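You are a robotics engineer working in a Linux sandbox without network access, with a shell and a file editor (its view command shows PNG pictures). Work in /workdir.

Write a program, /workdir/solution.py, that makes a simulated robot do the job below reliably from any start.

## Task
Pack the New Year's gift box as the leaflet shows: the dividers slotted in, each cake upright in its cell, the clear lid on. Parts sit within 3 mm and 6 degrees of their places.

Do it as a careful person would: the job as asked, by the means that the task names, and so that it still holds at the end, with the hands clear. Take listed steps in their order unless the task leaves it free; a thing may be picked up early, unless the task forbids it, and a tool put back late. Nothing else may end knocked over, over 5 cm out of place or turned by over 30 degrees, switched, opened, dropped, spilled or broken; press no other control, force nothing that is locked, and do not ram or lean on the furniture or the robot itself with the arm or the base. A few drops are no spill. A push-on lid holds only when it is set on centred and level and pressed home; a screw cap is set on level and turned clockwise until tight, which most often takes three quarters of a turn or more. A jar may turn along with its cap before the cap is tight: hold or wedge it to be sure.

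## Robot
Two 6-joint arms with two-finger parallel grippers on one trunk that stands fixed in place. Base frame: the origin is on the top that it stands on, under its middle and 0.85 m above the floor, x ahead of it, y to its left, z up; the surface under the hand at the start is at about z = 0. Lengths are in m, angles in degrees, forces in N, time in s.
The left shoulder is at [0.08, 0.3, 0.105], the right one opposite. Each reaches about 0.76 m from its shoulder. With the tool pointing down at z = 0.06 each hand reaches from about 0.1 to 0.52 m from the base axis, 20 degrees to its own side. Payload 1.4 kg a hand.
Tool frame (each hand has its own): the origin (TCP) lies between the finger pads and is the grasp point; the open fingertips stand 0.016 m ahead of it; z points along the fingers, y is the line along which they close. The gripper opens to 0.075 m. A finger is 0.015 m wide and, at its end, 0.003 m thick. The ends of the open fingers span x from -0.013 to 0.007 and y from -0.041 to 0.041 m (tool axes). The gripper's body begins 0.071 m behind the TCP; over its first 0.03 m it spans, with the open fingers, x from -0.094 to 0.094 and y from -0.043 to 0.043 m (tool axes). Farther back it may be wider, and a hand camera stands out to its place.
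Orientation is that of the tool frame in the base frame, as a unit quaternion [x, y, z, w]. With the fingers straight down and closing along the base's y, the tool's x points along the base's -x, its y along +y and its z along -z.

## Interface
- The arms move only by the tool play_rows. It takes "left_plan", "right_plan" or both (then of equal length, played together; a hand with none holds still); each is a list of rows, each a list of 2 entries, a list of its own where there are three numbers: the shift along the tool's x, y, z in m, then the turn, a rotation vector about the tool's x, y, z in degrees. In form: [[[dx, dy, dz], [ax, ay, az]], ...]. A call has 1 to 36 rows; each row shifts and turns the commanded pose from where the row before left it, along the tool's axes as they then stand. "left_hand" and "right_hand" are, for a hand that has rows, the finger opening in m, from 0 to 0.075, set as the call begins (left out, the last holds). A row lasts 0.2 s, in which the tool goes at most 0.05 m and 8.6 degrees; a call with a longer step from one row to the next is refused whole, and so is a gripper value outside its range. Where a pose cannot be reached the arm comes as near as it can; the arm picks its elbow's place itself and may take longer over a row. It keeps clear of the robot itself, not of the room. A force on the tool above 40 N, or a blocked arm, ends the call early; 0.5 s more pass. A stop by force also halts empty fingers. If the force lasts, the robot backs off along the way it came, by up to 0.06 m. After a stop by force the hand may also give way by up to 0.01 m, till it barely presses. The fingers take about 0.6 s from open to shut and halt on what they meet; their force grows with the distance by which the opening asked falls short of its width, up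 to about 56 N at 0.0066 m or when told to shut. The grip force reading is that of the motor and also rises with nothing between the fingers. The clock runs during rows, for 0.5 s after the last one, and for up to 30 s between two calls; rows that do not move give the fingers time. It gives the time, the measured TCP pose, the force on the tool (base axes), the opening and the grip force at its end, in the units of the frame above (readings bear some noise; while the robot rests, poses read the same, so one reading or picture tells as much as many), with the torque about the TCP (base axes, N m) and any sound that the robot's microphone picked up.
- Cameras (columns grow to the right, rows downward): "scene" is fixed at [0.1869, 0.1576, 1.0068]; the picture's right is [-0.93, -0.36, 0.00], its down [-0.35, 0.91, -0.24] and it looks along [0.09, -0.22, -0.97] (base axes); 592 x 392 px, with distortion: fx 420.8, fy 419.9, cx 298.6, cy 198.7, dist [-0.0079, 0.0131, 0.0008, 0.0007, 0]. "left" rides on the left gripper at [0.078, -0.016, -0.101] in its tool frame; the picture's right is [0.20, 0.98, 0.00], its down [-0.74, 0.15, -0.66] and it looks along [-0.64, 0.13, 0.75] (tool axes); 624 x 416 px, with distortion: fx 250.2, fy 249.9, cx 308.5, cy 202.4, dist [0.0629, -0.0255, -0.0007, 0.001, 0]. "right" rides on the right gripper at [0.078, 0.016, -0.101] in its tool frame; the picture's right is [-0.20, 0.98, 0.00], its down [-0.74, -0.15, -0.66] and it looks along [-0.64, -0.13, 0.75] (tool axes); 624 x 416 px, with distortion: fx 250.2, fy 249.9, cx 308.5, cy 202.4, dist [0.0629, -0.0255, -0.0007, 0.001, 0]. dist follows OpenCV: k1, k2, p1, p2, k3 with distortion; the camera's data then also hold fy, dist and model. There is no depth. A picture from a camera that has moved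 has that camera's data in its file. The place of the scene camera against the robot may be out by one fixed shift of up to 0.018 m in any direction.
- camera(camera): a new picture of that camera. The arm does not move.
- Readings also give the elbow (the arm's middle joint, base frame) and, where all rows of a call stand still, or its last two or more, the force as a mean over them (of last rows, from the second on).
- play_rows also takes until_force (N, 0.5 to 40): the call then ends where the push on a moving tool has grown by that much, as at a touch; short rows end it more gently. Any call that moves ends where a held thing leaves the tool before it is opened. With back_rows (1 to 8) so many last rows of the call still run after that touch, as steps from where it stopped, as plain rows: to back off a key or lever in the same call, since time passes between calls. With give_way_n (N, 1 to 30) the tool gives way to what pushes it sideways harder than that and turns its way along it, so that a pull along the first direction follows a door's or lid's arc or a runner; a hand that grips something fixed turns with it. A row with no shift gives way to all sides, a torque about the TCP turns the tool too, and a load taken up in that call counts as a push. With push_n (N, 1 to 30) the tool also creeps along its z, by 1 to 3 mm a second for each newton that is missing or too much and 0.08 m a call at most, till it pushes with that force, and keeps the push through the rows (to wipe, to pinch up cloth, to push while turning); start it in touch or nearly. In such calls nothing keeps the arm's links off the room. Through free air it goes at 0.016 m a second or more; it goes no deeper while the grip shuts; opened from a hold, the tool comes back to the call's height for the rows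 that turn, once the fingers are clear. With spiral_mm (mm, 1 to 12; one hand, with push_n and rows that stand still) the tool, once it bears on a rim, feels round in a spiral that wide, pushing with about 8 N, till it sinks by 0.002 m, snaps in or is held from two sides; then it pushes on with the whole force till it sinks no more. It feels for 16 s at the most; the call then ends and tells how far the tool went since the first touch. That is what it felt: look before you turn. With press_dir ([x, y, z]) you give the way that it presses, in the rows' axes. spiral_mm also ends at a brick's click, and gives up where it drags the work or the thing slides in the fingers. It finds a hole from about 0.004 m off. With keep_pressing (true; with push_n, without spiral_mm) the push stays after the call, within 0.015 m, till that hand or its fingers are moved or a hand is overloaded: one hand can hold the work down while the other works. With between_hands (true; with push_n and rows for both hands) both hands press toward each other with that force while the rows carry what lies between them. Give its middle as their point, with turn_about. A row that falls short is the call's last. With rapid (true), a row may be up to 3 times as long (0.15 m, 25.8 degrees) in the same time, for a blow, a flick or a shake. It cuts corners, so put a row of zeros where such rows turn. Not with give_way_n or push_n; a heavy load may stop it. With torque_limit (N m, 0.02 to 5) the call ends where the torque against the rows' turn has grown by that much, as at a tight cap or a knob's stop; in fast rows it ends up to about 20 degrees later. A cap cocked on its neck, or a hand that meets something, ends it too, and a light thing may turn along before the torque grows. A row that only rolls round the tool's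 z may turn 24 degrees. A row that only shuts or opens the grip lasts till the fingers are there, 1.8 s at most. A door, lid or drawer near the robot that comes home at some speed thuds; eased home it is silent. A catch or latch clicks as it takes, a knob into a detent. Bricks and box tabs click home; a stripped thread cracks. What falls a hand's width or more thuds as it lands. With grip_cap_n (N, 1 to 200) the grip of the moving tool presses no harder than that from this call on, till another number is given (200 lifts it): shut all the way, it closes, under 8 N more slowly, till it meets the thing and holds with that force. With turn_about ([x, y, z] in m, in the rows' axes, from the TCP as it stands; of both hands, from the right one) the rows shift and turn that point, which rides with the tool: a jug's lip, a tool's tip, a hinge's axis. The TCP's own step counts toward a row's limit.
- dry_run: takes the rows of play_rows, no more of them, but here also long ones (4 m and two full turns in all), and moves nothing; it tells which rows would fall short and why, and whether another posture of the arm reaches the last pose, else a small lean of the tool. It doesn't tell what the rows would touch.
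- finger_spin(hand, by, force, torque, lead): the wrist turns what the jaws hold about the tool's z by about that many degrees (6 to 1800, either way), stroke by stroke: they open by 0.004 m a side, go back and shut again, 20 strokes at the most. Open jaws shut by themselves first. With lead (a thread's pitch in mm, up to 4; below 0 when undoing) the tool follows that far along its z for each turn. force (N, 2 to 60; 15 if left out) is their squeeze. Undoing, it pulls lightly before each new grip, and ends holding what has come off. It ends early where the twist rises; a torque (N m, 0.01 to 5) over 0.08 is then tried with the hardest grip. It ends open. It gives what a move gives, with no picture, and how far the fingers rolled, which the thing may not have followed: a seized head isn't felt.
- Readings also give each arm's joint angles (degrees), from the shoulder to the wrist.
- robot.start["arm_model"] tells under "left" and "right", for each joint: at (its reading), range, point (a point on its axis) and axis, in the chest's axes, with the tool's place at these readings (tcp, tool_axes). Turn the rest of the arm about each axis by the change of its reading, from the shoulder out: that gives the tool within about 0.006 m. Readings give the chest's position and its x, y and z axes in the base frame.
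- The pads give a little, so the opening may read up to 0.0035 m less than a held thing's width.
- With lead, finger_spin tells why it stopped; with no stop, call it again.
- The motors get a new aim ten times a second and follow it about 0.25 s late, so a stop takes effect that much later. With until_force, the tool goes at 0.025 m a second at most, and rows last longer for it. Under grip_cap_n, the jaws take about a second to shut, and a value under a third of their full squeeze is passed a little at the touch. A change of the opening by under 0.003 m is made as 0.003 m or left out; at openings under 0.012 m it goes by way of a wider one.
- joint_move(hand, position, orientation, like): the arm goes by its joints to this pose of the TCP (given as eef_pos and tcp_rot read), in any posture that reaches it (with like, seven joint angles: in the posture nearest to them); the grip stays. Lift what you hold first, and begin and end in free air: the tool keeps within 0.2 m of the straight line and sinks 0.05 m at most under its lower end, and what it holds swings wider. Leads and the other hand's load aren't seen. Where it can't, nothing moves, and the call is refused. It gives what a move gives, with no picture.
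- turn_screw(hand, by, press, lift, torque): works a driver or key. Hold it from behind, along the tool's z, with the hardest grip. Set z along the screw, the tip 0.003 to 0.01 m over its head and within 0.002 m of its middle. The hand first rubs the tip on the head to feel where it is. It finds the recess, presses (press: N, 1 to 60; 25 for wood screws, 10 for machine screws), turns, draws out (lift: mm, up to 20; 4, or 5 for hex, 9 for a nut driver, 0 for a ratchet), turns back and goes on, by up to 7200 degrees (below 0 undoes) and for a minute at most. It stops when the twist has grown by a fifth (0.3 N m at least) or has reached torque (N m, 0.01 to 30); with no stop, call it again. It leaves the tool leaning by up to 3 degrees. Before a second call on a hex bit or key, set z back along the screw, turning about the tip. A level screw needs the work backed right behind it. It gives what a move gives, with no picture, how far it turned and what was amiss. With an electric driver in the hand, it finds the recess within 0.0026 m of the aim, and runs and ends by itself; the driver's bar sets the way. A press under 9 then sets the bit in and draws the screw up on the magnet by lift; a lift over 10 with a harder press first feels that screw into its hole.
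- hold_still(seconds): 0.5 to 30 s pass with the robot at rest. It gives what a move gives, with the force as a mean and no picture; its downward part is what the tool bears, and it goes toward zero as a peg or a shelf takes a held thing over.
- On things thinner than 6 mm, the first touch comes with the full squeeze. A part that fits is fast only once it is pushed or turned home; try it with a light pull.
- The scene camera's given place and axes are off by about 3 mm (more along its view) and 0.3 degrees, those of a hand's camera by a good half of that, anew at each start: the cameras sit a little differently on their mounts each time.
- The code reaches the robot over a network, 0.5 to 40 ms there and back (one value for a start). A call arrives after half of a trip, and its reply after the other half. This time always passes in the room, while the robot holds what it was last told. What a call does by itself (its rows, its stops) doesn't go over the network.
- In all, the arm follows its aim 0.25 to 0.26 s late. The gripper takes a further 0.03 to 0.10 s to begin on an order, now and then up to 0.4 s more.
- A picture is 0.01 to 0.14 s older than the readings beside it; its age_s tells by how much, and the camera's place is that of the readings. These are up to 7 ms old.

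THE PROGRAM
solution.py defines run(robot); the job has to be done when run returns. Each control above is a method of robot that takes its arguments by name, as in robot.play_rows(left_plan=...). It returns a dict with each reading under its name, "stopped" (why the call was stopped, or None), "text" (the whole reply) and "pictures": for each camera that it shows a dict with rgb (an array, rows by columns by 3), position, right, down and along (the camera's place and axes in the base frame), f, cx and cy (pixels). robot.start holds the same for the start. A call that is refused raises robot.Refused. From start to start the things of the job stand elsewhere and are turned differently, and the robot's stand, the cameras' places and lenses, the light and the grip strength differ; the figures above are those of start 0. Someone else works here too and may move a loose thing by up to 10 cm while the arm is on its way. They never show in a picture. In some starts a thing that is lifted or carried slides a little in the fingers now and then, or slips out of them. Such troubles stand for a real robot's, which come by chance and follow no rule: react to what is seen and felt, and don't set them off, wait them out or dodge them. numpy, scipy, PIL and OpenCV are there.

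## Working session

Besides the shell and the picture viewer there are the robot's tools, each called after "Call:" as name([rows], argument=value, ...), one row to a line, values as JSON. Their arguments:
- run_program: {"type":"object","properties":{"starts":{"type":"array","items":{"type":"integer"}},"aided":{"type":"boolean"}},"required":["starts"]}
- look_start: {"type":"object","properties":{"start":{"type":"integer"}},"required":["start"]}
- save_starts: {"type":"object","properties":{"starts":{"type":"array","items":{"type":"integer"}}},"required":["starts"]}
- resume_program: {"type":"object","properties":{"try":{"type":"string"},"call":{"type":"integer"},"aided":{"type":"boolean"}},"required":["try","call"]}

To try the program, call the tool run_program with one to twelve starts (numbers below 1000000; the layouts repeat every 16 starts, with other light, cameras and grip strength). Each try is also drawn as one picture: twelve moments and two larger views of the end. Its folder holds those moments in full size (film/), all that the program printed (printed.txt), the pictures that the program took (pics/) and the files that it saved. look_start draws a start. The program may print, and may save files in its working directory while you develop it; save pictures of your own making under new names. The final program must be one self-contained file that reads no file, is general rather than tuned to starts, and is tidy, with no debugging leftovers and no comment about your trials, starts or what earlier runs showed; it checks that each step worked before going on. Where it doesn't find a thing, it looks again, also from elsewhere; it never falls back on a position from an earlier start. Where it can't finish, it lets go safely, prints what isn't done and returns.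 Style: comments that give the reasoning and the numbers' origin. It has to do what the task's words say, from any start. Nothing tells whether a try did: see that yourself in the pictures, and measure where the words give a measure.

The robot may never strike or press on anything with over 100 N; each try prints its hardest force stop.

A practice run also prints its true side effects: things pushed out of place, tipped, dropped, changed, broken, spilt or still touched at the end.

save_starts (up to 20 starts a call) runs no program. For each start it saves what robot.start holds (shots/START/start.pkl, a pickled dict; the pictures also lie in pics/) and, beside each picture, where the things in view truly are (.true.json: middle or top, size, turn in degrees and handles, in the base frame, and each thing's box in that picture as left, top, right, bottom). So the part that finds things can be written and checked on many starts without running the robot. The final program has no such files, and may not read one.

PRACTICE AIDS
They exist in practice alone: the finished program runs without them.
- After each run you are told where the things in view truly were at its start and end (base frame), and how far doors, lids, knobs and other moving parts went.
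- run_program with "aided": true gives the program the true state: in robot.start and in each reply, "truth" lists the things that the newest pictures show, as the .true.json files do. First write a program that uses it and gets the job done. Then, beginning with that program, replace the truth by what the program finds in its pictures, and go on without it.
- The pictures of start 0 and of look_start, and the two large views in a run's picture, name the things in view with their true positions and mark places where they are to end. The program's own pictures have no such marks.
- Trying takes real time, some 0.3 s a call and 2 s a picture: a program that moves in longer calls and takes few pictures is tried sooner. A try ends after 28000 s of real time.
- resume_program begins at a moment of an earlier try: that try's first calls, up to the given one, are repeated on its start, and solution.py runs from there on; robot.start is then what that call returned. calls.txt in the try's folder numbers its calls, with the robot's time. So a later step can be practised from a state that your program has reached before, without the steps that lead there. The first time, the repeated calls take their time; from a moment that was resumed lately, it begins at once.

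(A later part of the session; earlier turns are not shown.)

```bash
cd /workdir && cat src/p1.py src/p3.py
```

```text
"""Pack the New Year's gift box: long divider, short dividers, cakes, lid.

A picture of the whole tray, from the scene camera or else from a raised hand,
tells roughly where things are.  The joint readings are off by up to 3 cm and
6 degrees, so each arm learns its own error from what its hand camera sees of
the box, and every grasp and every placing is aimed from close by, by fitting
the outlines of the things to that camera's picture.

Lengths are in mm and angles in degrees throughout; only the calls to the robot
are in m.  A pose is a 4 x 4 matrix.  A thing's frame lies in the middle of its
foot, with z up.
"""
from contextlib import suppress
from functools import partial
from itertools import product
from typing import NamedTuple

import cv2
import numpy as np
from scipy.ndimage import correlate1d, gaussian_filter1d
from scipy.spatial.transform import Rotation


class Unfinished(Exception):
    """The job cannot be carried on."""


# ---------------------------------------------------------------- geometry

def rigid(shift=(0, 0, 0), turn=(0, 0, 0)):
    """The pose with this shift and this rotation vector."""
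    pose = np.eye(4)
    pose[:3, :3] = cv2.Rodrigues(np.radians(np.array(turn, float)))[0]
    pose[:3, 3] = shift
    return pose


def nudge(six):
    return rigid(six[:3], six[3:])


def six_of(pose):
    """Shift and rotation vector of a pose: the inverse of nudge."""
    turn = Rotation.from_matrix(pose[:3, :3]).as_rotvec(degrees=True)
    return np.r_[pose[:3, 3], turn]


def inverse(pose):
    back = np.eye(4)
    back[:3, :3] = pose[:3, :3].T
    back[:3, 3] = -pose[:3, :3].T @ pose[:3, 3]
    return back


def moved(pose, points):
    return np.asarray(points, float) @ pose[:3, :3].T + pose[:3, 3]


def upright(place, yaw=0.0):
    return rigid(place, (0, 0, yaw))


def raised(pose, height):
    return rigid((0, 0, height)) @ pose


def yaw_of(pose):
    return np.degrees(np.arctan2(pose[1, 0], pose[0, 0]))


def wrapped(angle, period=360):
    return (angle + period / 2) % period - period / 2


def spread(*sigmas):
    """The covariance of independent errors of these sizes."""
    return np.diag(np.square(np.array(sigmas, float)))


def slopes(function, at, step=1e-3):
    """The value of a vector function and its derivatives, by differences."""
    value = function(at)
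    columns = [function(at + step * unit) - value for unit in np.eye(len(at))]
    return value, np.array(columns).T / step


def dots(start, end, pitch=4.0):
    """Points about pitch apart along a line, without its two ends."""
    start, end = np.array(start, float), np.array(end, float)
    count = max(1, round(np.linalg.norm(end - start) / pitch))
    return start + np.outer((np.arange(count) + 0.5) / count, end - start)


def prism(face, depth, pitch=4.0):
    """Points along the edges of a flat polygon swept through the vector depth."""
    face = np.array(face, float)
    points = [face, face + depth]
    for corner, following in zip(face, np.roll(face, -1, 0)):
        side = dots(corner, following, pitch)
        points += [side, side + depth, dots(corner, corner + depth, pitch)]
    return np.vstack(points)


def rectangle(half_x, half_y, z):
    return np.array([(half_x, half_y, z), (-half_x, half_y, z),
                     (-half_x, -half_y, z), (half_x, -half_y, z)], float)


def lathe(profile):
    """Points on a round body, from (radius, z) pairs up its side."""
    profile = np.array(profile, float)
    rings = np.vstack([profile] + [dots(a, b) for a, b in zip(profile, profile[1:])])
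    angles = np.radians(np.arange(0, 360, 6))
    return np.array([(r * np.cos(a), r * np.sin(a), z) for r, z in rings for a in angles])


# ---------------------------------------------------------------- the arms

JOINTS = [0, 1, 3, 4, 5, 6]  # the third of the seven readings is a fixed dummy
WIDE = 75  # the full opening

# How far a joint's command must lead it before friction lets it move, and half
# the play of its gear (weight keeps shoulder, elbow and a leaning hand on one
# flank); both measured by stepping the joints to and fro.
FRICTION = np.array([0.4, 1.0, 0.9, 0.67, 0.6, 0.6])
SAG = np.array([0, -0.12, -0.11, -0.04, 0, 0])  # the lead that the arm's weight asks for
PLAY = np.array([0.17, 0, 0, 0.06, 0.1, 0.1])
# Steps smaller than this move the tool by under 0.3 mm, and friction would
# spoil more than they mend.
LEAST_STEP = np.array([0.04, 0.05, 0.05, 0.1, 0.12, 0.2])

# Likely sizes of the terms of a joint's error, in the order of Arm.true_pose:
# what wanders from move to move, play, zero, four waves of the gear, and the
# bending that comes with the angle of each joint (per 100 degrees).
JOINT_DOUBTS = [0.1, 0.06, 2.5] + [0.35] * 4 + [0.4] * 6
# The same for the hand on the wrist, and for the scene camera's place, which
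# sets the frame that things are found in.
HAND_DOUBTS = [1.5, 1.5, 1.5, 0.15, 0.15, 0.15]
FRAME_DOUBTS = [10, 10, 2, 0.05, 0.05, 0.6]
ROUGH_FRAME_DOUBTS = [20, 20, 2, 0.05, 0.05, 4]  # if a hand's first picture sets it
TERMS = 6 * len(JOINT_DOUBTS)


class Halted(Exception):
    """The robot ended a move early: a knock, or the load left the fingers."""


class Arm:
    """One arm, moved to true poses through a Kalman filter over its errors."""

    def __init__(self, robot, side):
        self.robot, self.side = robot, side
        start = robot.start
        model = start["arm_model"][side]
        chest = np.array(start["chest position"])
        axes = np.array(model["axis"])[JOINTS]
        self.axes = axes / np.linalg.norm(axes, axis=1, keepdims=True)
        self.pivots = 1000 * (np.array(model["point"])[JOINTS] + chest)
        self.outward = np.sign(self.pivots[0, 1])
        self.home = np.array(model["at"])[JOINTS]
        self.limits = np.array(model["range"])[JOINTS].T
        turn = Rotation.from_matrix(np.array(model["tool_axes"]).T).as_rotvec(degrees=True)
        self.home_pose = rigid(1000 * (model["tcp"] + chest), turn)

        self.errors = np.zeros(TERMS + 12)
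        self.errors[1:TERMS:len(JOINT_DOUBTS)] = -PLAY
        self.covariance = spread(*JOINT_DOUBTS * 6, *HAND_DOUBTS, *FRAME_DOUBTS)
        self.sightings = 0  # how many pictures have corrected them
        self.angles = self.home
        self.flanks = np.zeros(6)  # where each gear stands in its play, -1 to 1
        self.leads = np.array([SAG - FRICTION, SAG + FRICTION])  # going down, going up
        self.command = self.home
        self.in_step = True  # whether self.command is what the robot holds
        self.opening, self.squeeze = 1000 * start[side + "_opening"], 0

        # The camera sits some 2 mm off its stated place; the fingers in its
        # picture show by how much.
        picture = Picture(start["pictures"][side])
        self.mount = inverse(self.home_pose) @ picture.pose
        fit = Fit(picture, FingerShape(self.mount), np.eye(4), spread(2, 2, 2, 0.17, 0.17, 0.17))
        if fit.good(30, 0.6):
            self.mount = self.mount @ inverse(fit.pose)

    # -- kinematics

    def chain(self, angles):
        """The tool's pose at these joint angles, and its motion per degree of each."""
        pose, axes, pivots = np.eye(4), [], []
        for axis, pivot, turn in zip(self.axes, self.pivots, angles - self.home):
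            axes.append(pose[:3, :3] @ axis)
            pivots.append(moved(pose, pivot))
            step = rigid(turn=axis * turn)
            step[:3, 3] = pivot - step[:3, :3] @ pivot
            pose = pose @ step
        pose = pose @ self.home_pose
        shifts = np.radians(np.cross(axes, pose[:3, 3] - np.array(pivots)))
        return pose, np.hstack([shifts, axes]).T

    def true_pose(self, angles, errors=None):
        """Where the tool truly is when the joints read angles; as chain."""
        errors = self.errors if errors is None else errors
        phase = np.radians(angles)
        terms = np.c_[np.ones(6), self.flanks, np.ones(6), np.sin(phase), np.cos(phase),
                      np.sin(2 * phase), np.cos(2 * phase),
                      np.tile((angles - self.home) / 100, (6, 1))]
        pose, motion = self.chain(angles + (terms * errors[:TERMS].reshape(6, -1)).sum(1))
        return nudge(errors[-6:]) @ pose @ nudge(errors[-12:-6]), motion

    @property
    def pose(self):
        return self.true_pose(self.angles)[0]

    @property
    def camera(self):
        return self.pose @ self.mount

    @property
    def foot(self):
        return moved(nudge(self.errors[-6:]), self.pivots[0] * (1, 1, 0))

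    def solve(self, goal, angles=None, margin=2.0, model=None):
        """The readings at which the tool is at goal, and how far it falls short.

        The joints stay margin inside their ranges, which leaves room for the
        command's lead.  At a joint's end it is mostly the tilt that gives.
        """
        angles = self.angles if angles is None else angles
        low, high = self.limits[0] + margin, self.limits[1] - margin
        for _ in range(25):
            pose, motion = (model or self.true_pose)(angles)
            miss = np.r_[goal[:3, 3] - pose[:3, 3], six_of(goal @ inverse(pose))[3:]]
            step = np.linalg.solve(motion.T @ motion + 1e-3 * np.eye(6), motion.T @ miss)
            stuck = (angles >= high) & (step > 0) | (angles <= low) & (step < 0)
            if stuck.any():
                step = np.linalg.lstsq(motion * ~stuck, miss, rcond=1e-3)[0]
            angles = np.clip(angles + step / max(1, abs(step).max() / 20), low, high)
            if abs(step).max() < 0.003:
                break
        return angles, np.linalg.norm(miss)

    def posture(self, goal, margin=2.0):
        """As solve, for a goal that is far from where the tool is."""
        return self.solve(goal, np.r_[self.bearing(goal[:3, 3]), self.home[1:]], margin)

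    def elbow_bend(self, goal, margin=5.0):
        """The elbow's angle with the tool at goal (14 is straight); 0 if out of reach."""
        # Upper arm and forearm are 516 long; they end 47 beside the tool's axis, 240 back.
        wrist = moved(goal, (0, 0, -240)) - self.foot
        if np.hypot(np.linalg.norm(wrist[:2]), wrist[2] - self.pivots[1, 2]) > 530:
            return 0
        angles, short = self.posture(goal, margin)
        return angles[2] if short < 0.5 else 0

    def bearing(self, place):
        """The direction from the arm's foot to a place."""
        x, y = (place - self.foot)[:2]
        return np.degrees(np.arctan2(y, x))

    # -- learning its errors

    def expect(self, pose):
        """A pose in the camera's frame, and how it is nudged by each of the errors."""
        def seen(errors):
            return inverse(self.true_pose(self.angles, errors)[0] @ self.mount) @ pose

        guess = seen(self.errors)
        return guess, slopes(lambda errors: six_of(inverse(guess) @ seen(errors)), self.errors)[1]

    def sight(self, picture, shape, pose, hidden):
        """Correct the errors by a picture of a shape that stands at a known pose."""
        guess, slope = self.expect(pose)
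        before = slope @ self.covariance @ slope.T
        fit = Fit(picture, shape, guess, before, hidden)
        # 40 is far beyond the 22 that six honest errors pass once in 1000 times.
        if not fit.good(35, 0.55) or fit.change @ np.linalg.solve(before, fit.change) > 40:
            return
        gain = self.covariance @ slope.T @ np.linalg.inv(before)
        for _ in range(3):
            self.errors = self.errors + gain @ six_of(inverse(pose) @ self.camera @ fit.pose)
        self.covariance = self.covariance - gain @ (before - fit.covariance) @ gain.T
        self.sightings += 1

    def wander(self, travel):
        """Forget the wandering part of the errors as the joints travel."""
        places = np.arange(0, TERMS, len(JOINT_DOUBTS))
        kept = np.ones(len(self.errors))
        kept[places] = np.exp(-(abs(travel) + 0.5) / 4)
        self.errors = self.errors * kept
        self.covariance = self.covariance * np.outer(kept, kept)
        self.covariance[places, places] += JOINT_DOUBTS[0] ** 2 * (1 - kept[places] ** 2)

    # -- moving

    def read(self, reply, turning_points=(), expected=None):
        """Take in a reply's readings, after a move by way of these joint angles."""
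        turn = Rotation.from_quat(reply[self.side + "_tcp_rot"]).as_rotvec(degrees=True)
        pose = rigid(1000 * np.array(reply[self.side + "_eef_pos"]), turn)
        # The pose reads finer than the joint angles do.
        coarse = np.array(reply[self.side + "_joint angles"])[JOINTS]
        angles = self.solve(pose, coarse, -5, self.chain)[0]
        self.wander(angles - self.angles)
        for point in [point + angles - expected for point in turning_points] + [angles]:
            self.flanks = np.clip(self.flanks + (point - self.angles) / PLAY.max(), -1, 1)
            self.angles = point
        self.opening = 1000 * reply[self.side + "_opening"]
        self.squeeze = reply[self.side + "_grip_force"]

    def play(self, commands, **options):
        """Play rows through these joint commands; returns the last reply."""
        rows, pose = [], self.chain(self.command)[0]
        for command in commands:
            goal = self.chain(command)[0]
            whole = six_of(inverse(pose) @ goal)
            # A row may go 50 mm and 8.6 degrees.
            parts = 1 + int(max(np.linalg.norm(whole[:3]) / 48, np.linalg.norm(whole[3:]) / 8.3))
            for left in range(parts, 0, -1):
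                row = six_of(inverse(pose) @ goal) / left
                rows.append([(row[:3] / 1000).tolist(), row[3:].tolist()])
                pose = pose @ nudge(row)
        self.command = commands[-1]
        for first in range(0, len(rows), 36):
            options[self.side + "_plan"] = rows[first:first + 36]
            try:
                reply = self.robot.play_rows(**options)
            except self.robot.Refused as refusal:
                raise Halted(refusal) from refusal
            if reply["stopped"] or "out of reach" in reply["text"]:
                self.read(reply)
                self.command, self.in_step = self.angles, False
                raise Halted(reply["stopped"] or "out of reach")
        return reply

    def turn_joints(self, aims, pace=40, opening=None, touching=False):
        """Turn the joints through these angles, the tool at most pace mm a row.

        Each leg is straight in the joints, so each joint turns one way and its
        friction and play can be taken up, in a row of its own, before it starts.
        A joint that is to stay gets no lead: then friction holds it against
        the 0.8 mm or so by which the robot's aim scatters.
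        """
        commands, stops = [self.command], []
        at = reading = self.angles
        play = np.maximum(-self.errors[1:TERMS:len(JOINT_DOUBTS)], 0) * (PLAY > 0)
        for aim in aims:
            travel = np.where(abs(aim - at) < LEAST_STEP, 0, aim - at)
            way = np.sign(travel)
            taken_up = at + play * abs(way) * (way - self.flanks)
            ready, done = (end + self.lead(way, end) for end in (taken_up, taken_up + travel))
            if abs(ready - commands[-1]).max() > 0.3:
                commands.append(ready)
            leg = six_of(inverse(self.chain(at)[0]) @ self.chain(at + travel)[0])
            length = max(np.linalg.norm(leg[:3]), 5.5 * np.linalg.norm(leg[3:]))
            count = 1 + int(1.5 * length / pace)  # the eased leg's top speed is 1.5 its mean
            for share in np.arange(1, count + 1) / count:
                commands.append(ready + (done - ready) * share ** 2 * (3 - 2 * share))
            at = at + travel
            reading = np.where(way, taken_up + travel, reading)
            stops.append(reading)
        options = {} if opening is None else {self.side + "_hand": opening / 1000}
        commands = np.clip(commands[1:] + commands[-1:], *(self.limits + [[0.2], [-0.2]]))
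        self.read(self.play(commands, **options), stops[:-1], reading)
        if not touching:
            # Friction differs from robot to robot; a joint that stuck needs more at once.
            surprise = self.command - self.angles - self.lead(way, self.angles)
            stuck = surprise * way > 0.7 * abs(travel)
            gain = np.where(stuck, 0.5, 0.12) * (abs(travel) > 0.2)
            self.leads += (way == [[-1], [1]]) * gain * surprise.clip(-0.6, 0.6)

    def lead(self, way, angles):
        """How far the command must lead joints that turn this way (-1, 0 or 1)."""
        down, up = self.leads
        # The shoulder's friction grows with its load: a sixth per 100 mm of reach.
        wrist = moved(self.chain(angles)[0], (0, 0, -200))
        load = 1 + (np.linalg.norm(wrist[:2] - self.pivots[0, :2]) - 300) / 600
        return (up + down) / 2 + way * (up - down) / 2 * (1, load, 1, 1, 1, 1)

    def go(self, *goals, **how):
        """Move the tool through true poses."""
        aims = [self.angles]
        for goal in goals:
            aims.append(self.solve(goal, aims[-1])[0])
        self.turn_joints(aims[1:], **how)

    def trim(self, point, shift, turn):
        """Shift a point that rides with the tool sideways, and turn it about the upright.

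        The wrist alone does this, as it slips less than shoulder and elbow do;
        the price is a tilt of 0.3 degrees per mm.
        """
        pose, motion = self.true_pose(self.angles)
        turns = motion[3:, 3:].T
        shifts = motion[:3, 3:].T + np.radians(np.cross(turns, point - pose[:3, 3]))
        travel = np.linalg.solve(np.c_[shifts[:, :2], turns[:, 2]].T, np.r_[shift[:2], turn])
        self.turn_joints([self.angles + np.r_[0, 0, 0, travel]])

    def stand(self, **options):
        """Play one row that does not move the arm."""
        # With the last move's lead left in its command, it would creep on by up to 6.
        resting = self.angles + self.lead(0, self.angles)
        if abs(self.command - resting).max() > 0.3:
            with suppress(Halted):
                self.read(self.play([resting]))
        # The robot takes a soft cake that yields for a lost one; the squeeze will tell.
        with suppress(Halted):
            self.read(self.play([self.command], **options))

    def set_fingers(self, opening, force=200):
        self.stand(**{self.side + "_hand": min(opening, WIDE) / 1000}, grip_cap_n=force)

    def pinch(self, opening):
        """Close the fingers to about this opening, and no farther.

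        Fingers that a thing keeps from reaching their order clench by several
        mm more.  A stroke of 2 is made as 3, so with that they do reach it.
        """
        if self.opening < opening + 5.5:
            self.set_fingers(opening + 6)
        self.set_fingers(opening + 3)
        self.set_fingers(self.opening - 2.05)

    def feel(self, count):
        """The squeeze as a mean of some readings; a single one scatters by 0.35 N."""
        squeezes = [self.squeeze]
        while len(squeezes) < count:
            self.stand()
            squeezes.append(self.squeeze)
        return np.mean(squeezes)

    def get_in_step(self):
        """After a halt the robot's command is unknown: set it anew.  Needs free air."""
        if self.in_step:
            return
        pose = self.chain(self.angles)[0]
        with suppress(self.robot.Refused):  # then it is tried again on the next trip
            reply = self.robot.joint_move(
                hand=self.side, position=(pose[:3, 3] / 1000).tolist(),
                orientation=Rotation.from_matrix(pose[:3, :3]).as_quat().tolist(),
                like=np.insert(self.angles, 2, 0).tolist())
            self.command, self.in_step = self.angles, True
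            self.read(reply)

    # -- the hand

    def picture(self):
        """A picture from the hand's camera, with the hand itself marked as hidden."""
        picture = Picture(self.robot.camera(camera=self.side)["pictures"][self.side])
        picture.pose = self.camera
        pieces = [moved(inverse(self.mount), piece) for piece in hand_pieces(self.opening)]
        picture.hidden = picture.covering(pieces, 3)
        picture.hidden[345:] = 1  # the gripper's body fills the rows below
        return picture


def hand_pieces(opening):
    """Convex pieces round the fingers and the rail that they ride on (tool frame)."""
    knee = [(7, 0, -11), (7, 7.5, -11), (-28, 0, -11), (-28, 7.5, -11)]
    tip = knee + [(7, 0, 16), (7, 3, 16), (-7, 0, 14), (-7, 3, 14)]
    root = knee + [(7, 0, -70), (7, 26, -54), (7, 26, -70), (-49, 2, -34), (-49, 26, -60)]
    fingers = [(np.array(piece) + (0, opening / 2, 0)) * (1, side, 1)
               for piece in (tip, root) for side in (1, -1)]
    return fingers + [np.array(list(product((7, -20), (-50, 50), (-62, -100))))]
```

```bash
cd /workdir && cat src/p4.py; sed -n 1,270p src/p5.py
```

```text
# ---------------------------------------------------------------- the things

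TRAY = 11  # height of the tray's top, which everything stands on
FLOOR = 5  # of the box's floor, and of the flange that the lid stands on, over that


class Kind(NamedTuple):
    """What is known about a kind of part, and how it is handled."""
    name: str
    shape: Shape
    half: tuple  # its footprint: a rectangle,
    radius: float  # widened by this much all round
    height: float
    grip: tuple  # the point between the pads, in its own frame
    width: float  # the opening at which the pads hold it
    force: float  # the squeeze that it is held with
    gape: float  # the opening to come at it with

    @property
    def round(self):
        return self.radius > 0

    @property
    def foot(self):
        return rectangle(*np.add(self.half, 0.7 * self.radius), 0)


def cake_kind(name, shape, width):
    # In its cell a cake stands 11 above the dividers; the fingertips, 5 below
    # the pads' middle, stay over those.  Its tapering top needs a squeeze of
    # 0.8 N to be lifted, and gets half as much again; 7 N would dent it.
    return Kind(name, shape, (0, 0), 16.5, 38, (0, 0, 33), width, 1.2, 54)


def divider_kind(name, length, slotted):
    # Held 65 from its near end, that end is right under the camera, and the
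    # fingers come down in the middle of a cell.  In the rack the cards are 32 apart.
    grip = (65 - length / 2, 0, 20)
    return Kind(name, card_shape(length, slotted), (length / 2, 1), 0, 27, grip, 2, 30, 22)


LONG = divider_kind("long divider", 174, 27)
SHORT = divider_kind("short divider", 86, 0)
GREEN = cake_kind("green tea cake", cup_cake_shape("green"), 30.3)
PINK = cake_kind("strawberry cake", cup_cake_shape("pink"), 30.3)
CANELE = cake_kind("canele", Shape("brown", [lathe([(16.3, 1.2), (14.2, 31.7), (13, 36.1)])]), 29.1)
LID = Kind("lid", LidShape(), (51.5, 95.5), 0, 66, (0, 0, 58), 28, 10, 56)
GIFT_BOX = Kind("box", BOX, (52.5, 96.5), 0, 43, (0, 0, 0), 0, 0, 0)  # as high as its cakes

# The leaflet's steps: each part and its pose in the box's frame, where x leads
# away from the robot and y to its left.  The cells are 44 apart.
STEPS = (
    [(LONG, upright((0, 0, FLOOR), 90))]
    + [(SHORT, upright((0, y, FLOOR))) for y in (44, 0, -44)]
    + [(kind, upright((22, y, FLOOR)))
       for kind, y in zip((GREEN, CANELE, PINK, CANELE), (66, 22, -22, -66))]
    + [(kind, upright((-22, y, FLOOR)))
       for kind, y in zip((CANELE, PINK, CANELE, GREEN), (66, 22, -22, -66))]
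    + [(LID, upright((0, 0, FLOOR)))])

# The box's walls, for what they hide: each along the x of its own frame.
WALLS = [(Shape("box", [prism(rectangle(half, 1.5, 0), (0, 0, 27), 200)]), upright(place, yaw))
         for side in (1, -1)
         for half, place, yaw in ((91, (45.5 * side, 0, 0), 90), (47, (0, 89.5 * side, 0), 0))]

# The tray, 330 x 500, in the frame of the box that is bracketed to it.
TRAY_LOW, TRAY_HIGH = np.array([-70, -151]), np.array([260, 349])


class Thing:
    def __init__(self, kind, pose):
        self.kind, self.pose = kind, pose

    @property
    def place(self):
        return self.pose[:3, 3]

    def distance(self, points):
        """How far points lie from the footprint, seen from above."""
        outside = abs(moved(inverse(self.pose), points)[..., :2]) - self.kind.half
        return np.linalg.norm(outside.clip(0), axis=-1) - self.kind.radius


class TopView:
    """A picture as if seen from straight above, 2 mm to the cell."""

    def __init__(self, picture):
        self.picture = picture
        self.grid = np.stack(np.meshgrid(np.arange(60., 680, 2), np.arange(-460., 460, 2), [0],
                                         indexing="ij"), -1)[:, :, 0]

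    def filled(self, colour, heights):
        """For each cell, how far the colour shows at all of these heights above it."""
        picture, layers = self.picture, []
        for height in heights:
            points = self.grid + (0, 0, TRAY + height)
            pixels = picture.project(moved(inverse(picture.pose), points))
            shown = picture.shows(pixels.reshape(-1, 2), picture.hidden).reshape(pixels.shape[:2])
            layers.append(sampled(picture.likeness(colour), pixels) * shown)
        return np.min(layers, 0)

    def candidates(self, kind, half, heights, allowed, count):
        """The best poses of a patch of the kind's colour: full inside, bare round it."""
        view = self.filled(kind.shape.colour, heights)
        size = int(np.linalg.norm(half) / 2) + 6
        cells = self.grid[:2 * size + 1, :2 * size + 1] - self.grid[size, size]
        yaws = [0] if kind.round else np.arange(-90, 90, 3)
        scores = []
        for yaw in yaws:
            local = abs(moved(upright((0, 0, 0), -yaw), cells)[..., :2])
            beyond = (np.linalg.norm(local, axis=-1) - half[0] if kind.round
                      else (local - half).max(-1))
            inside, around = beyond < 0, (beyond > 3) & (beyond < 10)
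            scores.append(cv2.filter2D(view, -1, inside / inside.sum() - around / around.sum()))
        best, yaws = np.max(scores, 0) * allowed, np.take(yaws, np.argmax(scores, 0))
        for _ in range(count):
            cell = np.unravel_index(best.argmax(), best.shape)
            if best[cell] < 0.4:  # a true patch scores 0.5 to 0.95, the rack's wood 0.3
                return
            thing = Thing(kind, upright(self.grid[cell] + (0, 0, TRAY), yaws[cell]))
            yield thing
            best = best * (thing.distance(self.grid) > 14)

    def find(self, kind, half, heights, allowed, count):
        """Up to count things of a kind, set exactly by their outlines."""
        things = []
        for thing in self.candidates(kind, half, heights, allowed, count):
            guess = inverse(self.picture.pose) @ thing.pose
            fit = Fit(self.picture, kind.shape, guess, spread(4, 4, 0.01, 0.01, 0.01, 3))
            thing.pose = upright(moved(thing.pose, fit.change[:3]),
                                 0 if kind.round else yaw_of(thing.pose) + fit.change[5])
            if fit.good(10, 0.4):
                things.append(thing)
        return things

    def box(self, exactly=True):
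        search = self.find if exactly else self.candidates
        near = self.grid[..., 0] < 420  # farther back, the leaflet shows boxes too
        return next(iter(search(GIFT_BOX, (50, 94), (3, 22), near, 1)), None)

    def loose_things(self, box, kinds, known):
        """Those of these parts that stand on the tray, apart from the known things."""
        # Round the tray, other things look alike.
        local = moved(inverse(box.pose), self.grid)[..., :2]
        allowed = np.all((local > TRAY_LOW + 12) & (local < TRAY_HIGH - 8), -1)
        for thing in [box] + known:
            allowed &= thing.distance(self.grid) > 12
        things = []
        card, cake = (7, 13, 19, 24), (4, 17, 30)
        for kind, half, heights in (
                (LID, (52, 8), (42,)), (LONG, (87, 3), card), (SHORT, (43, 3), card),
                (GREEN, (15, 15), cake), (PINK, (15, 15), cake), (CANELE, (15, 15), cake)):
            count = kinds.count(kind) - sum(thing.kind is kind for thing in known)
            for thing in self.find(kind, half, heights, allowed, count) if count else ():
                things.append(thing)
                allowed = allowed & (thing.distance(self.grid) > 12)
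        return things


# ---------------------------------------------------------------- the job

PADS = (0, 0, 11)  # tool frame: the part of the fingers that takes hold
TIPS = np.array([(7, 0, 16), (-7, 0, 14)])  # the corners of their ends
# The gripper's body, as the robot's description bounds it.
BODY = np.array([(x, y, -71) for x in (-94, -47, 0, 47, 94) for y in (-43, 0, 43)], float)
LEANS = (0, 8, 16, 24, 32)  # leaning outward, a hand reaches up to 130 farther
# Joint angles, from the second on, that lift a hand's camera 580 high and turn
# it so that the whole tray shows beside the shut fingers.
LOOKOUT = -8, 49, 83, 48, 91
RELAY_COST = 10  # a second grasp is about as risky as an elbow at 58 degrees over the box


def hand_pose(point, yaw, lean):
    """The tool with its pads at point, the fingers leaning toward the direction yaw."""
    return upright(point, yaw) @ rigid(turn=(0, 180 - lean, 0)) @ inverse(rigid(PADS))


def hold_of(kind, twist, lean):
    """The tool in the part's frame.  Leaning lowers the tips' near corner, so rise."""
    return hand_pose(np.add(kind.grip, (0, 0, lean / 12)), twist, lean)


class Lost(Exception):
    """The load is no longer between the fingers."""


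class Move(NamedTuple):
    """How one arm takes a thing, at the pose start, to the pose goal."""
    cost: float
    arm: Arm
    thing: Thing
    hold: np.ndarray
    start: np.ndarray
    goal: np.ndarray


class Job:
    def __init__(self, robot):
        self.robot = robot
        self.arms = [Arm(robot, "right"), Arm(robot, "left")]
        self.box, self.loose, self.packed = None, [], []
        self.load = None  # the thing in hand
        self.gripped = None  # its shape between the fingers
        self.seat = self.held = None  # its pose in the tool frame: as gripped, as last seen
        self.slips = 0  # how many cakes have slipped out of the fingers
        self.busy = list(self.arms)  # those that are not parked
        # The scene camera is of use if it sees the middle between the arms at over
        # 60 degrees; from lower down, the cards in the rack hide one another.
        eye = 1000 * np.array(robot.start["pictures"]["scene"]["position"]) - (380, 0, 0)
        self.overhead = eye[2] > 1.7 * np.linalg.norm(eye[:2])

    # -- getting about

    def clear(self, pose, opening, ignore=(), gap=9):
        """Whether the hand and its load keep gap away from everything at this pose."""
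        for arm in self.arms:
            # The robot won't bring a hand's camera within about 90 of an arm's foot.
            offset = (pose @ arm.mount)[:3, 3] - arm.foot
            if np.linalg.norm(offset[:2]) < 100 and offset[2] < 210:
                return False
        points = [BODY, *hand_pieces(opening)[:4]]
        if self.load:
            foot = self.load.kind.foot
            rim = np.vstack([foot] + [dots(a, b, 12) for a, b in zip(foot, np.roll(foot, 1, 0))])
            points.append(moved(self.held, rim))
        points = moved(pose, np.vstack(points))
        x, y, z = moved(inverse(self.box.pose), points).T
        # Behind the tray leans the leaflet, at 65 degrees; left of it stands the
        # scale, 70 above it; on the right lie flat packets.
        if np.any((x > 268 + 0.47 * z) | (y > TRAY_HIGH[1] + 20) & (z < 70 + gap)
                  | (y < TRAY_LOW[1] - 10) & (z < 35 + gap)):
            return False
        return not any(np.any((thing.distance(points) < gap) & (z < thing.kind.height + gap))
                       for thing in [self.box] + self.loose if thing not in (*ignore, self.load))

    def travel(self, arm, goal, opening=None):
        """Go to goal, or above it: at the lowest level that passes over everything."""
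        for other in self.busy:
            if other is not arm:
                self.park(other)
        self.busy = [arm]
        start, gape = arm.pose, max(arm.opening, opening or 0)
        count = 2 + int(np.linalg.norm(six_of(inverse(start) @ goal) * (1, 1, 1, 2, 2, 2)) / 10)
        lowest = min(start[2, 3], goal[2, 3])
        if self.load:
            # Whatever may have been moved meanwhile, only the lid's bow is over 48 high.
            lowest = max(lowest, (upright((0, 0, TRAY + 50)) @ inverse(self.held))[2, 3])
        for level in [*np.arange(lowest, 170, 6), 170]:
            up, over = (raised(pose, max(0, level - pose[2, 3])) for pose in (start, goal))
            way = np.linspace(arm.solve(up)[0], arm.posture(over)[0], count)
            if all(self.clear(arm.true_pose(angles)[0], gape) for angles in way):
                break
        if up[2, 3] > start[2, 3] + 2:
            arm.go(up, pace=20)
        arm.get_in_step()
        arm.turn_joints(way[-1:], pace=25 if self.load else 40, opening=opening)

    def park(self, arm, turn=20, opening=WIDE):
        """Fold the arm and turn it outward, out of the other's way and of the picture."""
        goal = upright(arm.foot, arm.outward * turn) @ hand_pose((200, 0, 140), 0, 0)
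        if np.linalg.norm(arm.pose[:3, 3] - goal[:3, 3]) > 30:
            if arm.pose[2, 3] < 110:
                arm.go(raised(arm.pose, 115 - arm.pose[2, 3]), pace=25)
            arm.get_in_step()
            arm.turn_joints([arm.posture(goal)[0]], opening=opening)
        arm.in_step = False  # a halt of the other arm resets this one's command too
        self.busy = [other for other in self.busy if other is not arm]

    # -- looking

    def in_box(self, pose):
        return self.box.distance(pose[:3, 3]) == 0

    def scene(self):
        for arm in self.arms:
            self.park(arm)
        return Picture(self.robot.camera(camera="scene")["pictures"]["scene"])

    def lookout(self, arm):
        """A picture of the whole tray from a raised hand."""
        self.calibrate(arm)
        middle = moved(self.box.pose, np.r_[(TRAY_LOW + TRAY_HIGH) / 2, 0])
        angles = np.r_[arm.bearing(middle) + 40 * arm.outward, LOOKOUT]
        self.travel(arm, arm.true_pose(angles)[0], 0)
        return self.look(arm)

    def find_box(self):
        """Find the box, which is the landmark for everything else."""
        if self.overhead and (box := TopView(self.scene()).box()):
            return box
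        self.overhead = False
        for arm in self.arms:
            arm.covariance[-6:, -6:] = spread(*ROUGH_FRAME_DOUBTS)
        for arm, turn in product(self.arms, (-10, -40, -70)):
            self.park(arm, turn, 0)
            box = TopView(arm.picture()).box(exactly=False)
            self.park(arm)
            if box:
                return box
        raise Unfinished("no box is to be seen")

    def survey(self, kind, first):
        """Find the loose parts: all of them if possible, and at least one of this kind.

        What the camera numbered first doesn't show is sought with the others.
        """
        self.box = self.box or self.find_box()
        due = [step[0] for step in STEPS[len(self.packed):]]
        found = [thing for thing in self.loose if self.in_box(thing.pose)]
        views = [self.scene] if self.overhead else []
        views += [partial(self.lookout, arm) for arm in self.arms]
        for view in np.roll(views, -first):
            found += TopView(view()).loose_things(self.box, due, found)
            if len(found) == len(due):
                break
        self.loose = found
        if not any(thing.kind is kind for thing in found):
            raise Unfinished(f"no {kind.name} is to be seen")

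    def look(self, arm):
        """Take a picture from the hand, and correct the arm by the box if it shows."""
        picture = arm.picture()
        things = [(thing.kind.shape, inverse(arm.camera) @ thing.pose)
                  for thing in self.packed if thing.kind.round]
        if self.load:
            things.append((self.gripped, inverse(arm.mount) @ self.held))
        pieces = [piece for shape, pose in things for piece in shape.seen_from(pose)]
        arm.sight(picture, BOX, self.box.pose, picture.covering(pieces, 4))
        picture.pose = arm.camera
        return picture

    def calibrate(self, arm):
        """See the box from three sides, so that the arm learns its errors."""
        # From afar the hand stays short and leans, or it would neither reach the box nor see it.
        reaches = (-20, 0), (0, 0), (20, 0), (20, 12), (20, 24), (50, 24), (80, 32), (120, 40)
        for turn, height in (0, 125), (40, 100), (-40, 100), (0, 90), (20, 140), (-20, 140):
            if arm.sightings >= 3:
                break
            yaw = arm.bearing(self.box.place) + turn
            for short, lean in reaches:
                goal = upright(self.box.place, yaw) @ hand_pose((-short, 0, height), 0, lean)
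                if arm.elbow_bend(goal) > 40:
                    self.travel(arm, goal, WIDE)
                    self.look(arm)
                    break
        if arm.sightings < 3:
            raise Unfinished(f"the {arm.side} hand's camera does not make out the box")

    def screen(self, arm, picture, thing, pose):
        """A mask of where a thing at pose has no outline to be seen."""
        eye, place = arm.camera[:3, 3], pose[:3, 3]
        walls = [(shape, self.box.pose @ where) for shape, where in WALLS]
        pieces = []
        for shape, where in walls + [(other.kind.shape, other.pose)
                                     for other in self.loose + self.packed if other is not thing]:
            eye_at, thing_at = moved(inverse(where), [eye, place])
            if shape.colour in ("box", "gold"):
                in_front = eye_at[1] * thing_at[1] < 0
            else:
                in_front = eye_at[:2] @ thing_at[:2] < 0
            # Where things of one colour overlap, there is no edge between them.
            if in_front or shape.colour == thing.kind.shape.colour:
                pieces += shape.seen_from(inverse(arm.camera) @ where)
        return picture.covering(pieces)

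    def follow(self, arm, thing, doubt):
        """Look at a standing thing and note where it is; False if it isn't there."""
        picture = self.look(arm)
        height = TRAY + FLOOR * self.in_box(thing.pose)
        level = raised(thing.pose, height - thing.place[2])
        guess, slope = arm.expect(level)
        before = slope @ arm.covariance @ slope.T + spread(doubt, doubt, 0.5, 0.3, 0.3, doubt / 3)
        fit = Fit(picture, thing.kind.shape, guess, before, self.screen(arm, picture, thing, level))
        # In the box, as little as half of an outline stands out from what is behind.
        if not fit.good(15, 0.4):
            return False
        turn = 0 if thing.kind.round else fit.change[5]
        thing.pose = upright(moved(level, fit.change[:3]), yaw_of(level) + turn)
        return True

    def follow_load(self, arm):
        """Look at the load and note how it sits in the fingers; False if it isn't made out."""
        picture = self.look(arm)
        screen = self.screen(arm, picture, self.load, arm.pose @ self.held)
        pads = inverse(self.seat) @ rigid(PADS)
        _, slope = slopes(lambda six: six_of(pads @ nudge(six) @ inverse(pads)), np.zeros(6))
        # It can slide and pivot in the pads' plane; a card can do nothing else.
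        card = self.load.kind in (LONG, SHORT)
        give = 0.2 if card else 1
        doubts = (spread(play, give, play, give, 1.3 * play, give) for play in (0.8, 5))
        firm, slid = (Fit(picture, self.gripped, inverse(arm.mount) @ self.seat,
                          slope @ doubt @ slope.T, screen) for doubt in doubts)
        # The freer fit scatters by 1 mm and 1.5 degrees, so a slide has to be
        # well beyond that and to fit far better.  Only the tilt of a card in
        # full view is good to 0.7 degrees, and can be taken as it comes.
        slide = abs(np.linalg.solve(slope, slid.change))
        shifted = ((np.linalg.norm(slide[:3]) > 3 or slide[4] > 4)
                   and slid.good(max(25, firm.met + 15), max(0.65, firm.share + 0.2)))
        pivoted = card and slide[4] > 2.1 and slid.good(45, max(0.7, firm.share - 0.03))
        if shifted or pivoted:
            self.seat = self.held = arm.mount @ slid.pose
        elif firm.good(15, 0.5):
            self.held = arm.mount @ firm.pose
        return shifted or pivoted or firm.good(7, 0.5)  # little shows of a cake in its cell

    # -- planning

    def stance(self, arm, thing, hold, pose):
        """The easiest way to hold a thing at pose's place: (cost, its pose), or None.

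        The robot's aim scatters the more in the joints, the straighter the elbow
        is, so a straight elbow costs; over the box twice as much as elsewhere.
        """
        in_box = self.in_box(pose)
        bearing = arm.bearing(pose[:3, 3]) - yaw_of(hold) - 180
        if thing.kind.round:
            yaws = bearing + np.array([0, 25, -25, 50, -50, 75, -75])
        else:
            yaws = yaw_of(pose) + np.array([0, 180])
        for turn, yaw in sorted((abs(wrapped(yaw - bearing)), yaw) for yaw in yaws):
            turned = upright(pose[:3, 3], yaw)
            if self.clear(turned @ hold, thing.kind.gape, [thing] + [self.box] * int(in_box), 4):
                bend = arm.elbow_bend(turned @ hold)
                if bend and arm.elbow_bend(raised(turned @ hold, 45), 3) > 30:
                    return turn / 20 + (1 + in_box) * (max(0, 80 - bend) / 10) ** 2, turned
                if thing.kind.round:
                    break
        return None
```

```bash
cd /workdir && sed -n 270,540p src/p5.py; cat src/log.py
```

```text
    def plan(self, things, goal):
        """The easiest Move of one of these things to goal, or None."""
        kind, moves = things[0].kind, []
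        twists = (0, 20, -20, 40, -40, 60, -60) if kind is LID else (0,)
        for arm, twist, lean in product(self.arms, twists, LEANS):
            hold = hold_of(kind, twist, lean)
            end = self.stance(arm, things[0], hold, goal)
            for thing in things if end else ():
                start = self.stance(arm, thing, hold, thing.pose)
                if start:
                    cost = (start[0] + end[0] + (lean / 14) ** 2 + (arm not in self.busy)
                            + np.linalg.norm(thing.place - goal[:3, 3]) / 200)
                    moves.append(Move(cost, arm, thing, hold, start[1], end[1]))
        return min(moves, key=lambda move: move.cost, default=None)

    def free_places(self, kind):
        """Bare places on the tray for a kind of thing, those between the arms first."""
        (x0, y0), (x1, y1) = TRAY_LOW + 45, TRAY_HIGH - 45
        places = moved(self.box.pose, np.mgrid[x0:x1:15, y0:y1:15, :1].reshape(3, -1).T)
        room = np.min([thing.distance(places) for thing in [self.box] + self.loose], 0)
        places = places[room > 48]
        reach = [np.linalg.norm(places - arm.foot, axis=1) for arm in self.arms]
        return places[np.argsort(np.max(reach, 0))]

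    def choose(self, things, goal):
        """The next Move: to goal, or to a place from which the other arm does better."""
        best = self.plan(things, goal)
        least = best.cost if best else np.inf
        if least > RELAY_COST and things[0].kind.round:
            for place in self.free_places(things[0].kind)[:1]:
                between = Thing(things[0].kind, upright(place))
                first, second = self.plan(things, between.pose), self.plan([between], goal)
                if first and second and first.cost + second.cost + RELAY_COST < least:
                    return first
        return best

    # -- handling

    def take(self, move):
        """Grasp a thing.  False if it isn't where it was, or isn't held."""
        arm, thing, kind = move.arm, move.thing, move.thing.kind
        thing.pose = move.start
        # Between its neighbours in the box, a cake leaves 6 mm a side for the fingers.
        gape = min(kind.gape, 41) if kind.round and self.in_box(thing.pose) else kind.gape
        over = kind.height - kind.grip[2] + 5  # the lift that brings the tips level with its top
        self.travel(arm, raised(thing.pose @ move.hold, over + 22), WIDE)
        if not self.follow(arm, thing, 7):
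            return False
        arm.go(raised(thing.pose @ move.hold, over + 6), pace=15, opening=gape)
        for lift in (over + 6, 0):
            for _ in range(4):
                if not self.follow(arm, thing, 2):
                    return False
                goal = raised(thing.pose @ move.hold, lift)
                pads = moved(arm.pose, PADS)
                shift = moved(goal, PADS) - pads
                turn = six_of(goal @ inverse(arm.pose))[3:]
                level = abs(shift[2]) < (4 if lift else 1.5) and abs(turn[:2]).max() < 2.5
                if level and np.linalg.norm(shift[:2]) < (3 if lift else 1.8) and abs(turn[2]) < 2:
                    break
                if level:
                    arm.trim(pads, shift, turn[2])
                else:
                    arm.go(goal, pace=10)
            if lift:
                arm.go(thing.pose @ move.hold, pace=10)
        if not self.close_on(arm, kind):
            return False
        # A cup cake, 32 wide between the pads, gives from top to foot.
        soft = kind in (GREEN, PINK)
        self.gripped = kind.shape.squeezed(arm.opening / 32) if soft else kind.shape
        # The pads have drawn the thing into their middle plane.
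        self.load, self.held = thing, inverse(arm.pose) @ thing.pose
        self.seat = self.held = rigid(moved(self.held, kind.grip) * (0, -1, 0)) @ self.held
        return True

    def close_on(self, arm, kind):
        """Close the fingers with the kind's force; False if they don't meet its width."""
        if not kind.round:
            arm.set_fingers(0, kind.force)
            return abs(arm.opening - kind.width) < 8
        # A cap on the force is passed by far at the touch, so a cake is pinched
        # instead, 1 mm deeper each time, until the force is there.
        opening = kind.width
        force = min(kind.force + 0.5 * self.slips, 2.3)  # at most a third of what dents it
        for _ in range(6):
            arm.pinch(opening)
            if arm.feel(2) > force:
                return arm.opening < 36
            opening = min(opening + 0.5, arm.opening) - 1
        return False

    def watch(self, arm):
        """Look at the load; if it isn't made out, feel whether it is still there."""
        kind = self.load.kind
        if not self.follow_load(arm):
            # Empty fingers read about 0.1 N, or shut if they were told to.
            squeeze = arm.feel(4)
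            empty = squeeze < 0.22 if kind.round else arm.opening < kind.width / 4
            if empty:
                self.slips += kind.round
                raise Lost

    def aim(self, arm, goal, tolerance, below, above):
        """Bring the load's foot to goal, looking again after each step."""
        kind = self.load.kind
        for attempt in range(9):
            self.watch(arm)
            pose = arm.pose @ self.held
            off = moved(inverse(goal) @ pose, kind.foot) - kind.foot
            turn = six_of(goal @ inverse(pose))[3:]
            level = (-below < off[:, 2].min() and off[:, 2].max() < above
                     and abs(turn[:2]).max() < 3.5)
            miss = np.linalg.norm(off[:, :2].mean(0)) if kind.round else abs(off[:, :2]).max()
            if level and miss < tolerance * (1 + attempt / 10):
                return True
            if level and miss < 5:
                arm.trim(pose[:3, 3], goal[:3, 3] - pose[:3, 3], turn[2] * (not kind.round))
            else:
                arm.go(goal @ inverse(self.held), pace=12)
        return False

    def carry(self, arm, *poses, **how):
        """Move the load through these poses."""
        arm.go(*(pose @ inverse(self.held) for pose in poses), **how)

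    def lower(self, arm, *poses, slack):
        """Lower the load through poses; False if a corner of it stays slack above the last."""
        self.carry(arm, *poses, pace=5, touching=True)
        self.watch(arm)
        foot = moved(inverse(poses[-1]) @ arm.pose @ self.held, self.load.kind.foot)
        return foot[:, 2].max() < slack

    def slot_in(self, arm, goal):
        """Put a divider into its grooves.  The box's rim is 22 above its floor."""
        if self.load.kind is SHORT:
            entered = (self.aim(arm, raised(goal, 34), 1.1, 4.5, 6)
                       and self.lower(arm, raised(goal, 12), slack=7))
        else:
            # Its lower corners are square, with 1 mm to spare, and the grooves
            # are 3.5 deep.  So the near corner goes in first, halfway out of its
            # groove, and is drawn against the wall while the far one follows.
            def tilted(along, height, tilt):
                return goal @ rigid((along - 87, 0, height), (0, -tilt, 0)) @ rigid((87, 0, 0))

            entered = (self.aim(arm, tilted(0.8, 29, 5), 1.0, 4, 6)
                       and self.lower(arm, tilted(0.8, 14.5, 5), slack=5.5)
                       and self.lower(arm, tilted(-3.5, 14, 5), tilted(-3.5, 11, 0), slack=8))
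        # It either goes home, or stays 13 high on the end of a slot.
        return entered and self.lower(arm, raised(goal, -3), slack=9)

    def cover(self, arm, goal):
        """Put the lid on."""
        return (self.aim(arm, raised(goal, 45), 2.5, 4.5, 6)
                and self.lower(arm, raised(goal, 32), slack=8)
                and self.aim(arm, raised(goal, 32), 1.1, 4, 5)
                and self.lower(arm, raised(goal, 14), slack=7)
                and self.lower(arm, raised(goal, 3), slack=6)
                and self.aim(arm, raised(goal, 2), 1.3, 4, 4)
                and self.lower(arm, raised(goal, -3), slack=5.5))

    def set_in(self, arm, goal):
        """Stand a cake in its cell."""
        if not (self.aim(arm, raised(goal, 34), 2, 5, 6)
                and self.lower(arm, raised(goal, 16), slack=6)):
            return False
        # Fingers that open against the dividers, 27 high, take the box up with
        # them.  So the tips stay above those, even if the cake has to drop by 4.
        tips = moved(inverse(self.held), TIPS)[:, 2].min()
        goal = raised(goal, np.clip(29.5 - tips, 1.5, 4))
        self.carry(arm, goal, pace=6, touching=True)
        return self.aim(arm, goal, 1.0, 2.2, 2.5)

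    def set_down(self, arm, goal):
        """Stand the load on the tray, or a divider in its rack."""
        return (self.aim(arm, raised(goal, 22), 2, 5, 6)
                and self.lower(arm, raised(goal, -1), slack=7))

    def put(self, arm, goal):
        """Lift the load and set it at goal; False if it won't go in."""
        kind = self.load.kind
        way = self.cover if kind is LID else self.set_in if kind.round else self.slot_in
        if not self.in_box(goal):
            way = self.set_down
        for attempt in range(6):
            with suppress(Halted):
                if attempt:
                    self.watch(arm)
                start = arm.pose @ self.held
                lift = max(TRAY + (47 if self.in_box(start) else 30) - start[2, 3], 10)
                self.carry(arm, raised(start, lift / 2), raised(start, lift),
                           pace=10, touching=True)
                self.watch(arm)
                self.travel(arm, raised(goal, 45 if kind is LID else 36) @ inverse(self.held))
                if way(arm, goal):
                    return True
        return False

    def let_go(self, arm):
        """Open by 4 or 5 mm a side, which the next cake leaves room for, and rise."""
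        if self.load:
            pose = arm.pose @ self.held
            self.load.pose, self.load = upright(pose[:3, 3], yaw_of(pose)), None
        arm.set_fingers(max(arm.opening + 9, 14))
        start = arm.pose
        arm.go(raised(start, 15), raised(start, 30), pace=10)

    def carry_out(self, move):
        """Make a move.  What doesn't go in is put back, to be gripped anew."""
        with suppress(Halted, Lost):
            if self.take(move) and not self.put(move.arm, move.goal):
                self.put(move.arm, move.thing.pose)
        self.let_go(move.arm)

    def sits(self, arm, thing, goal):
        """Whether a thing that was just let go is seen at goal.

        3 mm are allowed, and one look can be off by 1.4.
        """
        misses = []
        for lift, doubt in ((0, 2), (20, 2), (20, 5)):
            if lift:
                arm.go(raised(arm.pose, lift), pace=20, opening=WIDE)
            if self.follow(arm, thing, doubt):
                misses.append((thing.place - goal[:3, 3])[:2])
                if np.linalg.norm(np.mean(misses, 0)) < 1.5 + 0.2 * len(misses):
                    return True
        if not misses:
            self.loose.remove(thing)
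        return False

    def step(self, kind, slot):
        """Pack one part, starting afresh whenever something goes amiss."""
        for attempt in range(9):
            with suppress(Halted):
                self.survey(kind, attempt // 3)
                goal = self.box.pose @ slot
                things = [thing for thing in self.loose if thing.kind is kind]
                astray = [thing for thing in things if self.in_box(thing.pose)]
                move = self.choose(astray or things, goal)
                if move is None:
                    raise Unfinished(f"no arm can bring a {kind.name} to its place")
                self.calibrate(move.arm)
                self.carry_out(move)
                if self.in_box(move.thing.pose) and self.sits(move.arm, move.thing, goal):
                    self.loose.remove(move.thing)
                    self.packed.append(move.thing)
                    return
        raise Unfinished(f"a {kind.name} could not be packed")


def run(robot):
    job = Job(robot)
    try:
        for kind, slot in STEPS:
            job.step(kind, slot)
    except Unfinished as reason:
        left = ", ".join(kind.name for kind, _ in STEPS[len(job.packed):])
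        print(f"Stopped, as {reason}.  Not packed: {left}.")
    for arm in job.arms:
        with suppress(Halted):
            job.park(arm)


# ================= DEV LOGGING (not part of the final program)
import pickle as _pk, traceback as _tb
_LOG=[]
def _strip(r):
    r=dict(r)
    if r.get('pictures'): r['pictures']={c:{k:v for k,v in p.items() if k!='rgb'} for c,p in r['pictures'].items()}
    return r
class _Rec:
    def __init__(s,robot): s._r=robot;s.start=robot.start;s.Refused=robot.Refused
    def __getattr__(s,n):
        f=getattr(s._r,n)
        def call(**k):
            try: r=f(**k)
            except s.Refused as e: _LOG.append((n,dict(k),str(e)));print(len(_LOG),'refused',str(e)[:80]);raise
            _LOG.append((n,dict(k),_strip(r)))
            if r.get('stopped'): print(len(_LOG),r['stopped'][:70])
            return r
        return call
def _tell(name):
    f=getattr(Job,name)
    def w(s,*a,**k):
        try: r=f(s,*a,**k)
        except Lost:
            if name=='put': print(len(_LOG),'lost',len(s.packed))
            raise
        if not r: print(len(_LOG),name,'no',len(s.packed))
        return r
    setattr(Job,name,w)
for _n in 'take close_on put slot_in cover set_in set_down sits'.split(): _tell(_n)
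_run=run
def run(robot):
    try: _run(_Rec(robot));_Rec(robot).camera(camera='scene')
    except Exception: print(_tb.format_exc()[-1500:])
    _pk.dump((robot.start,_LOG),open('log.pkl','wb'))
```

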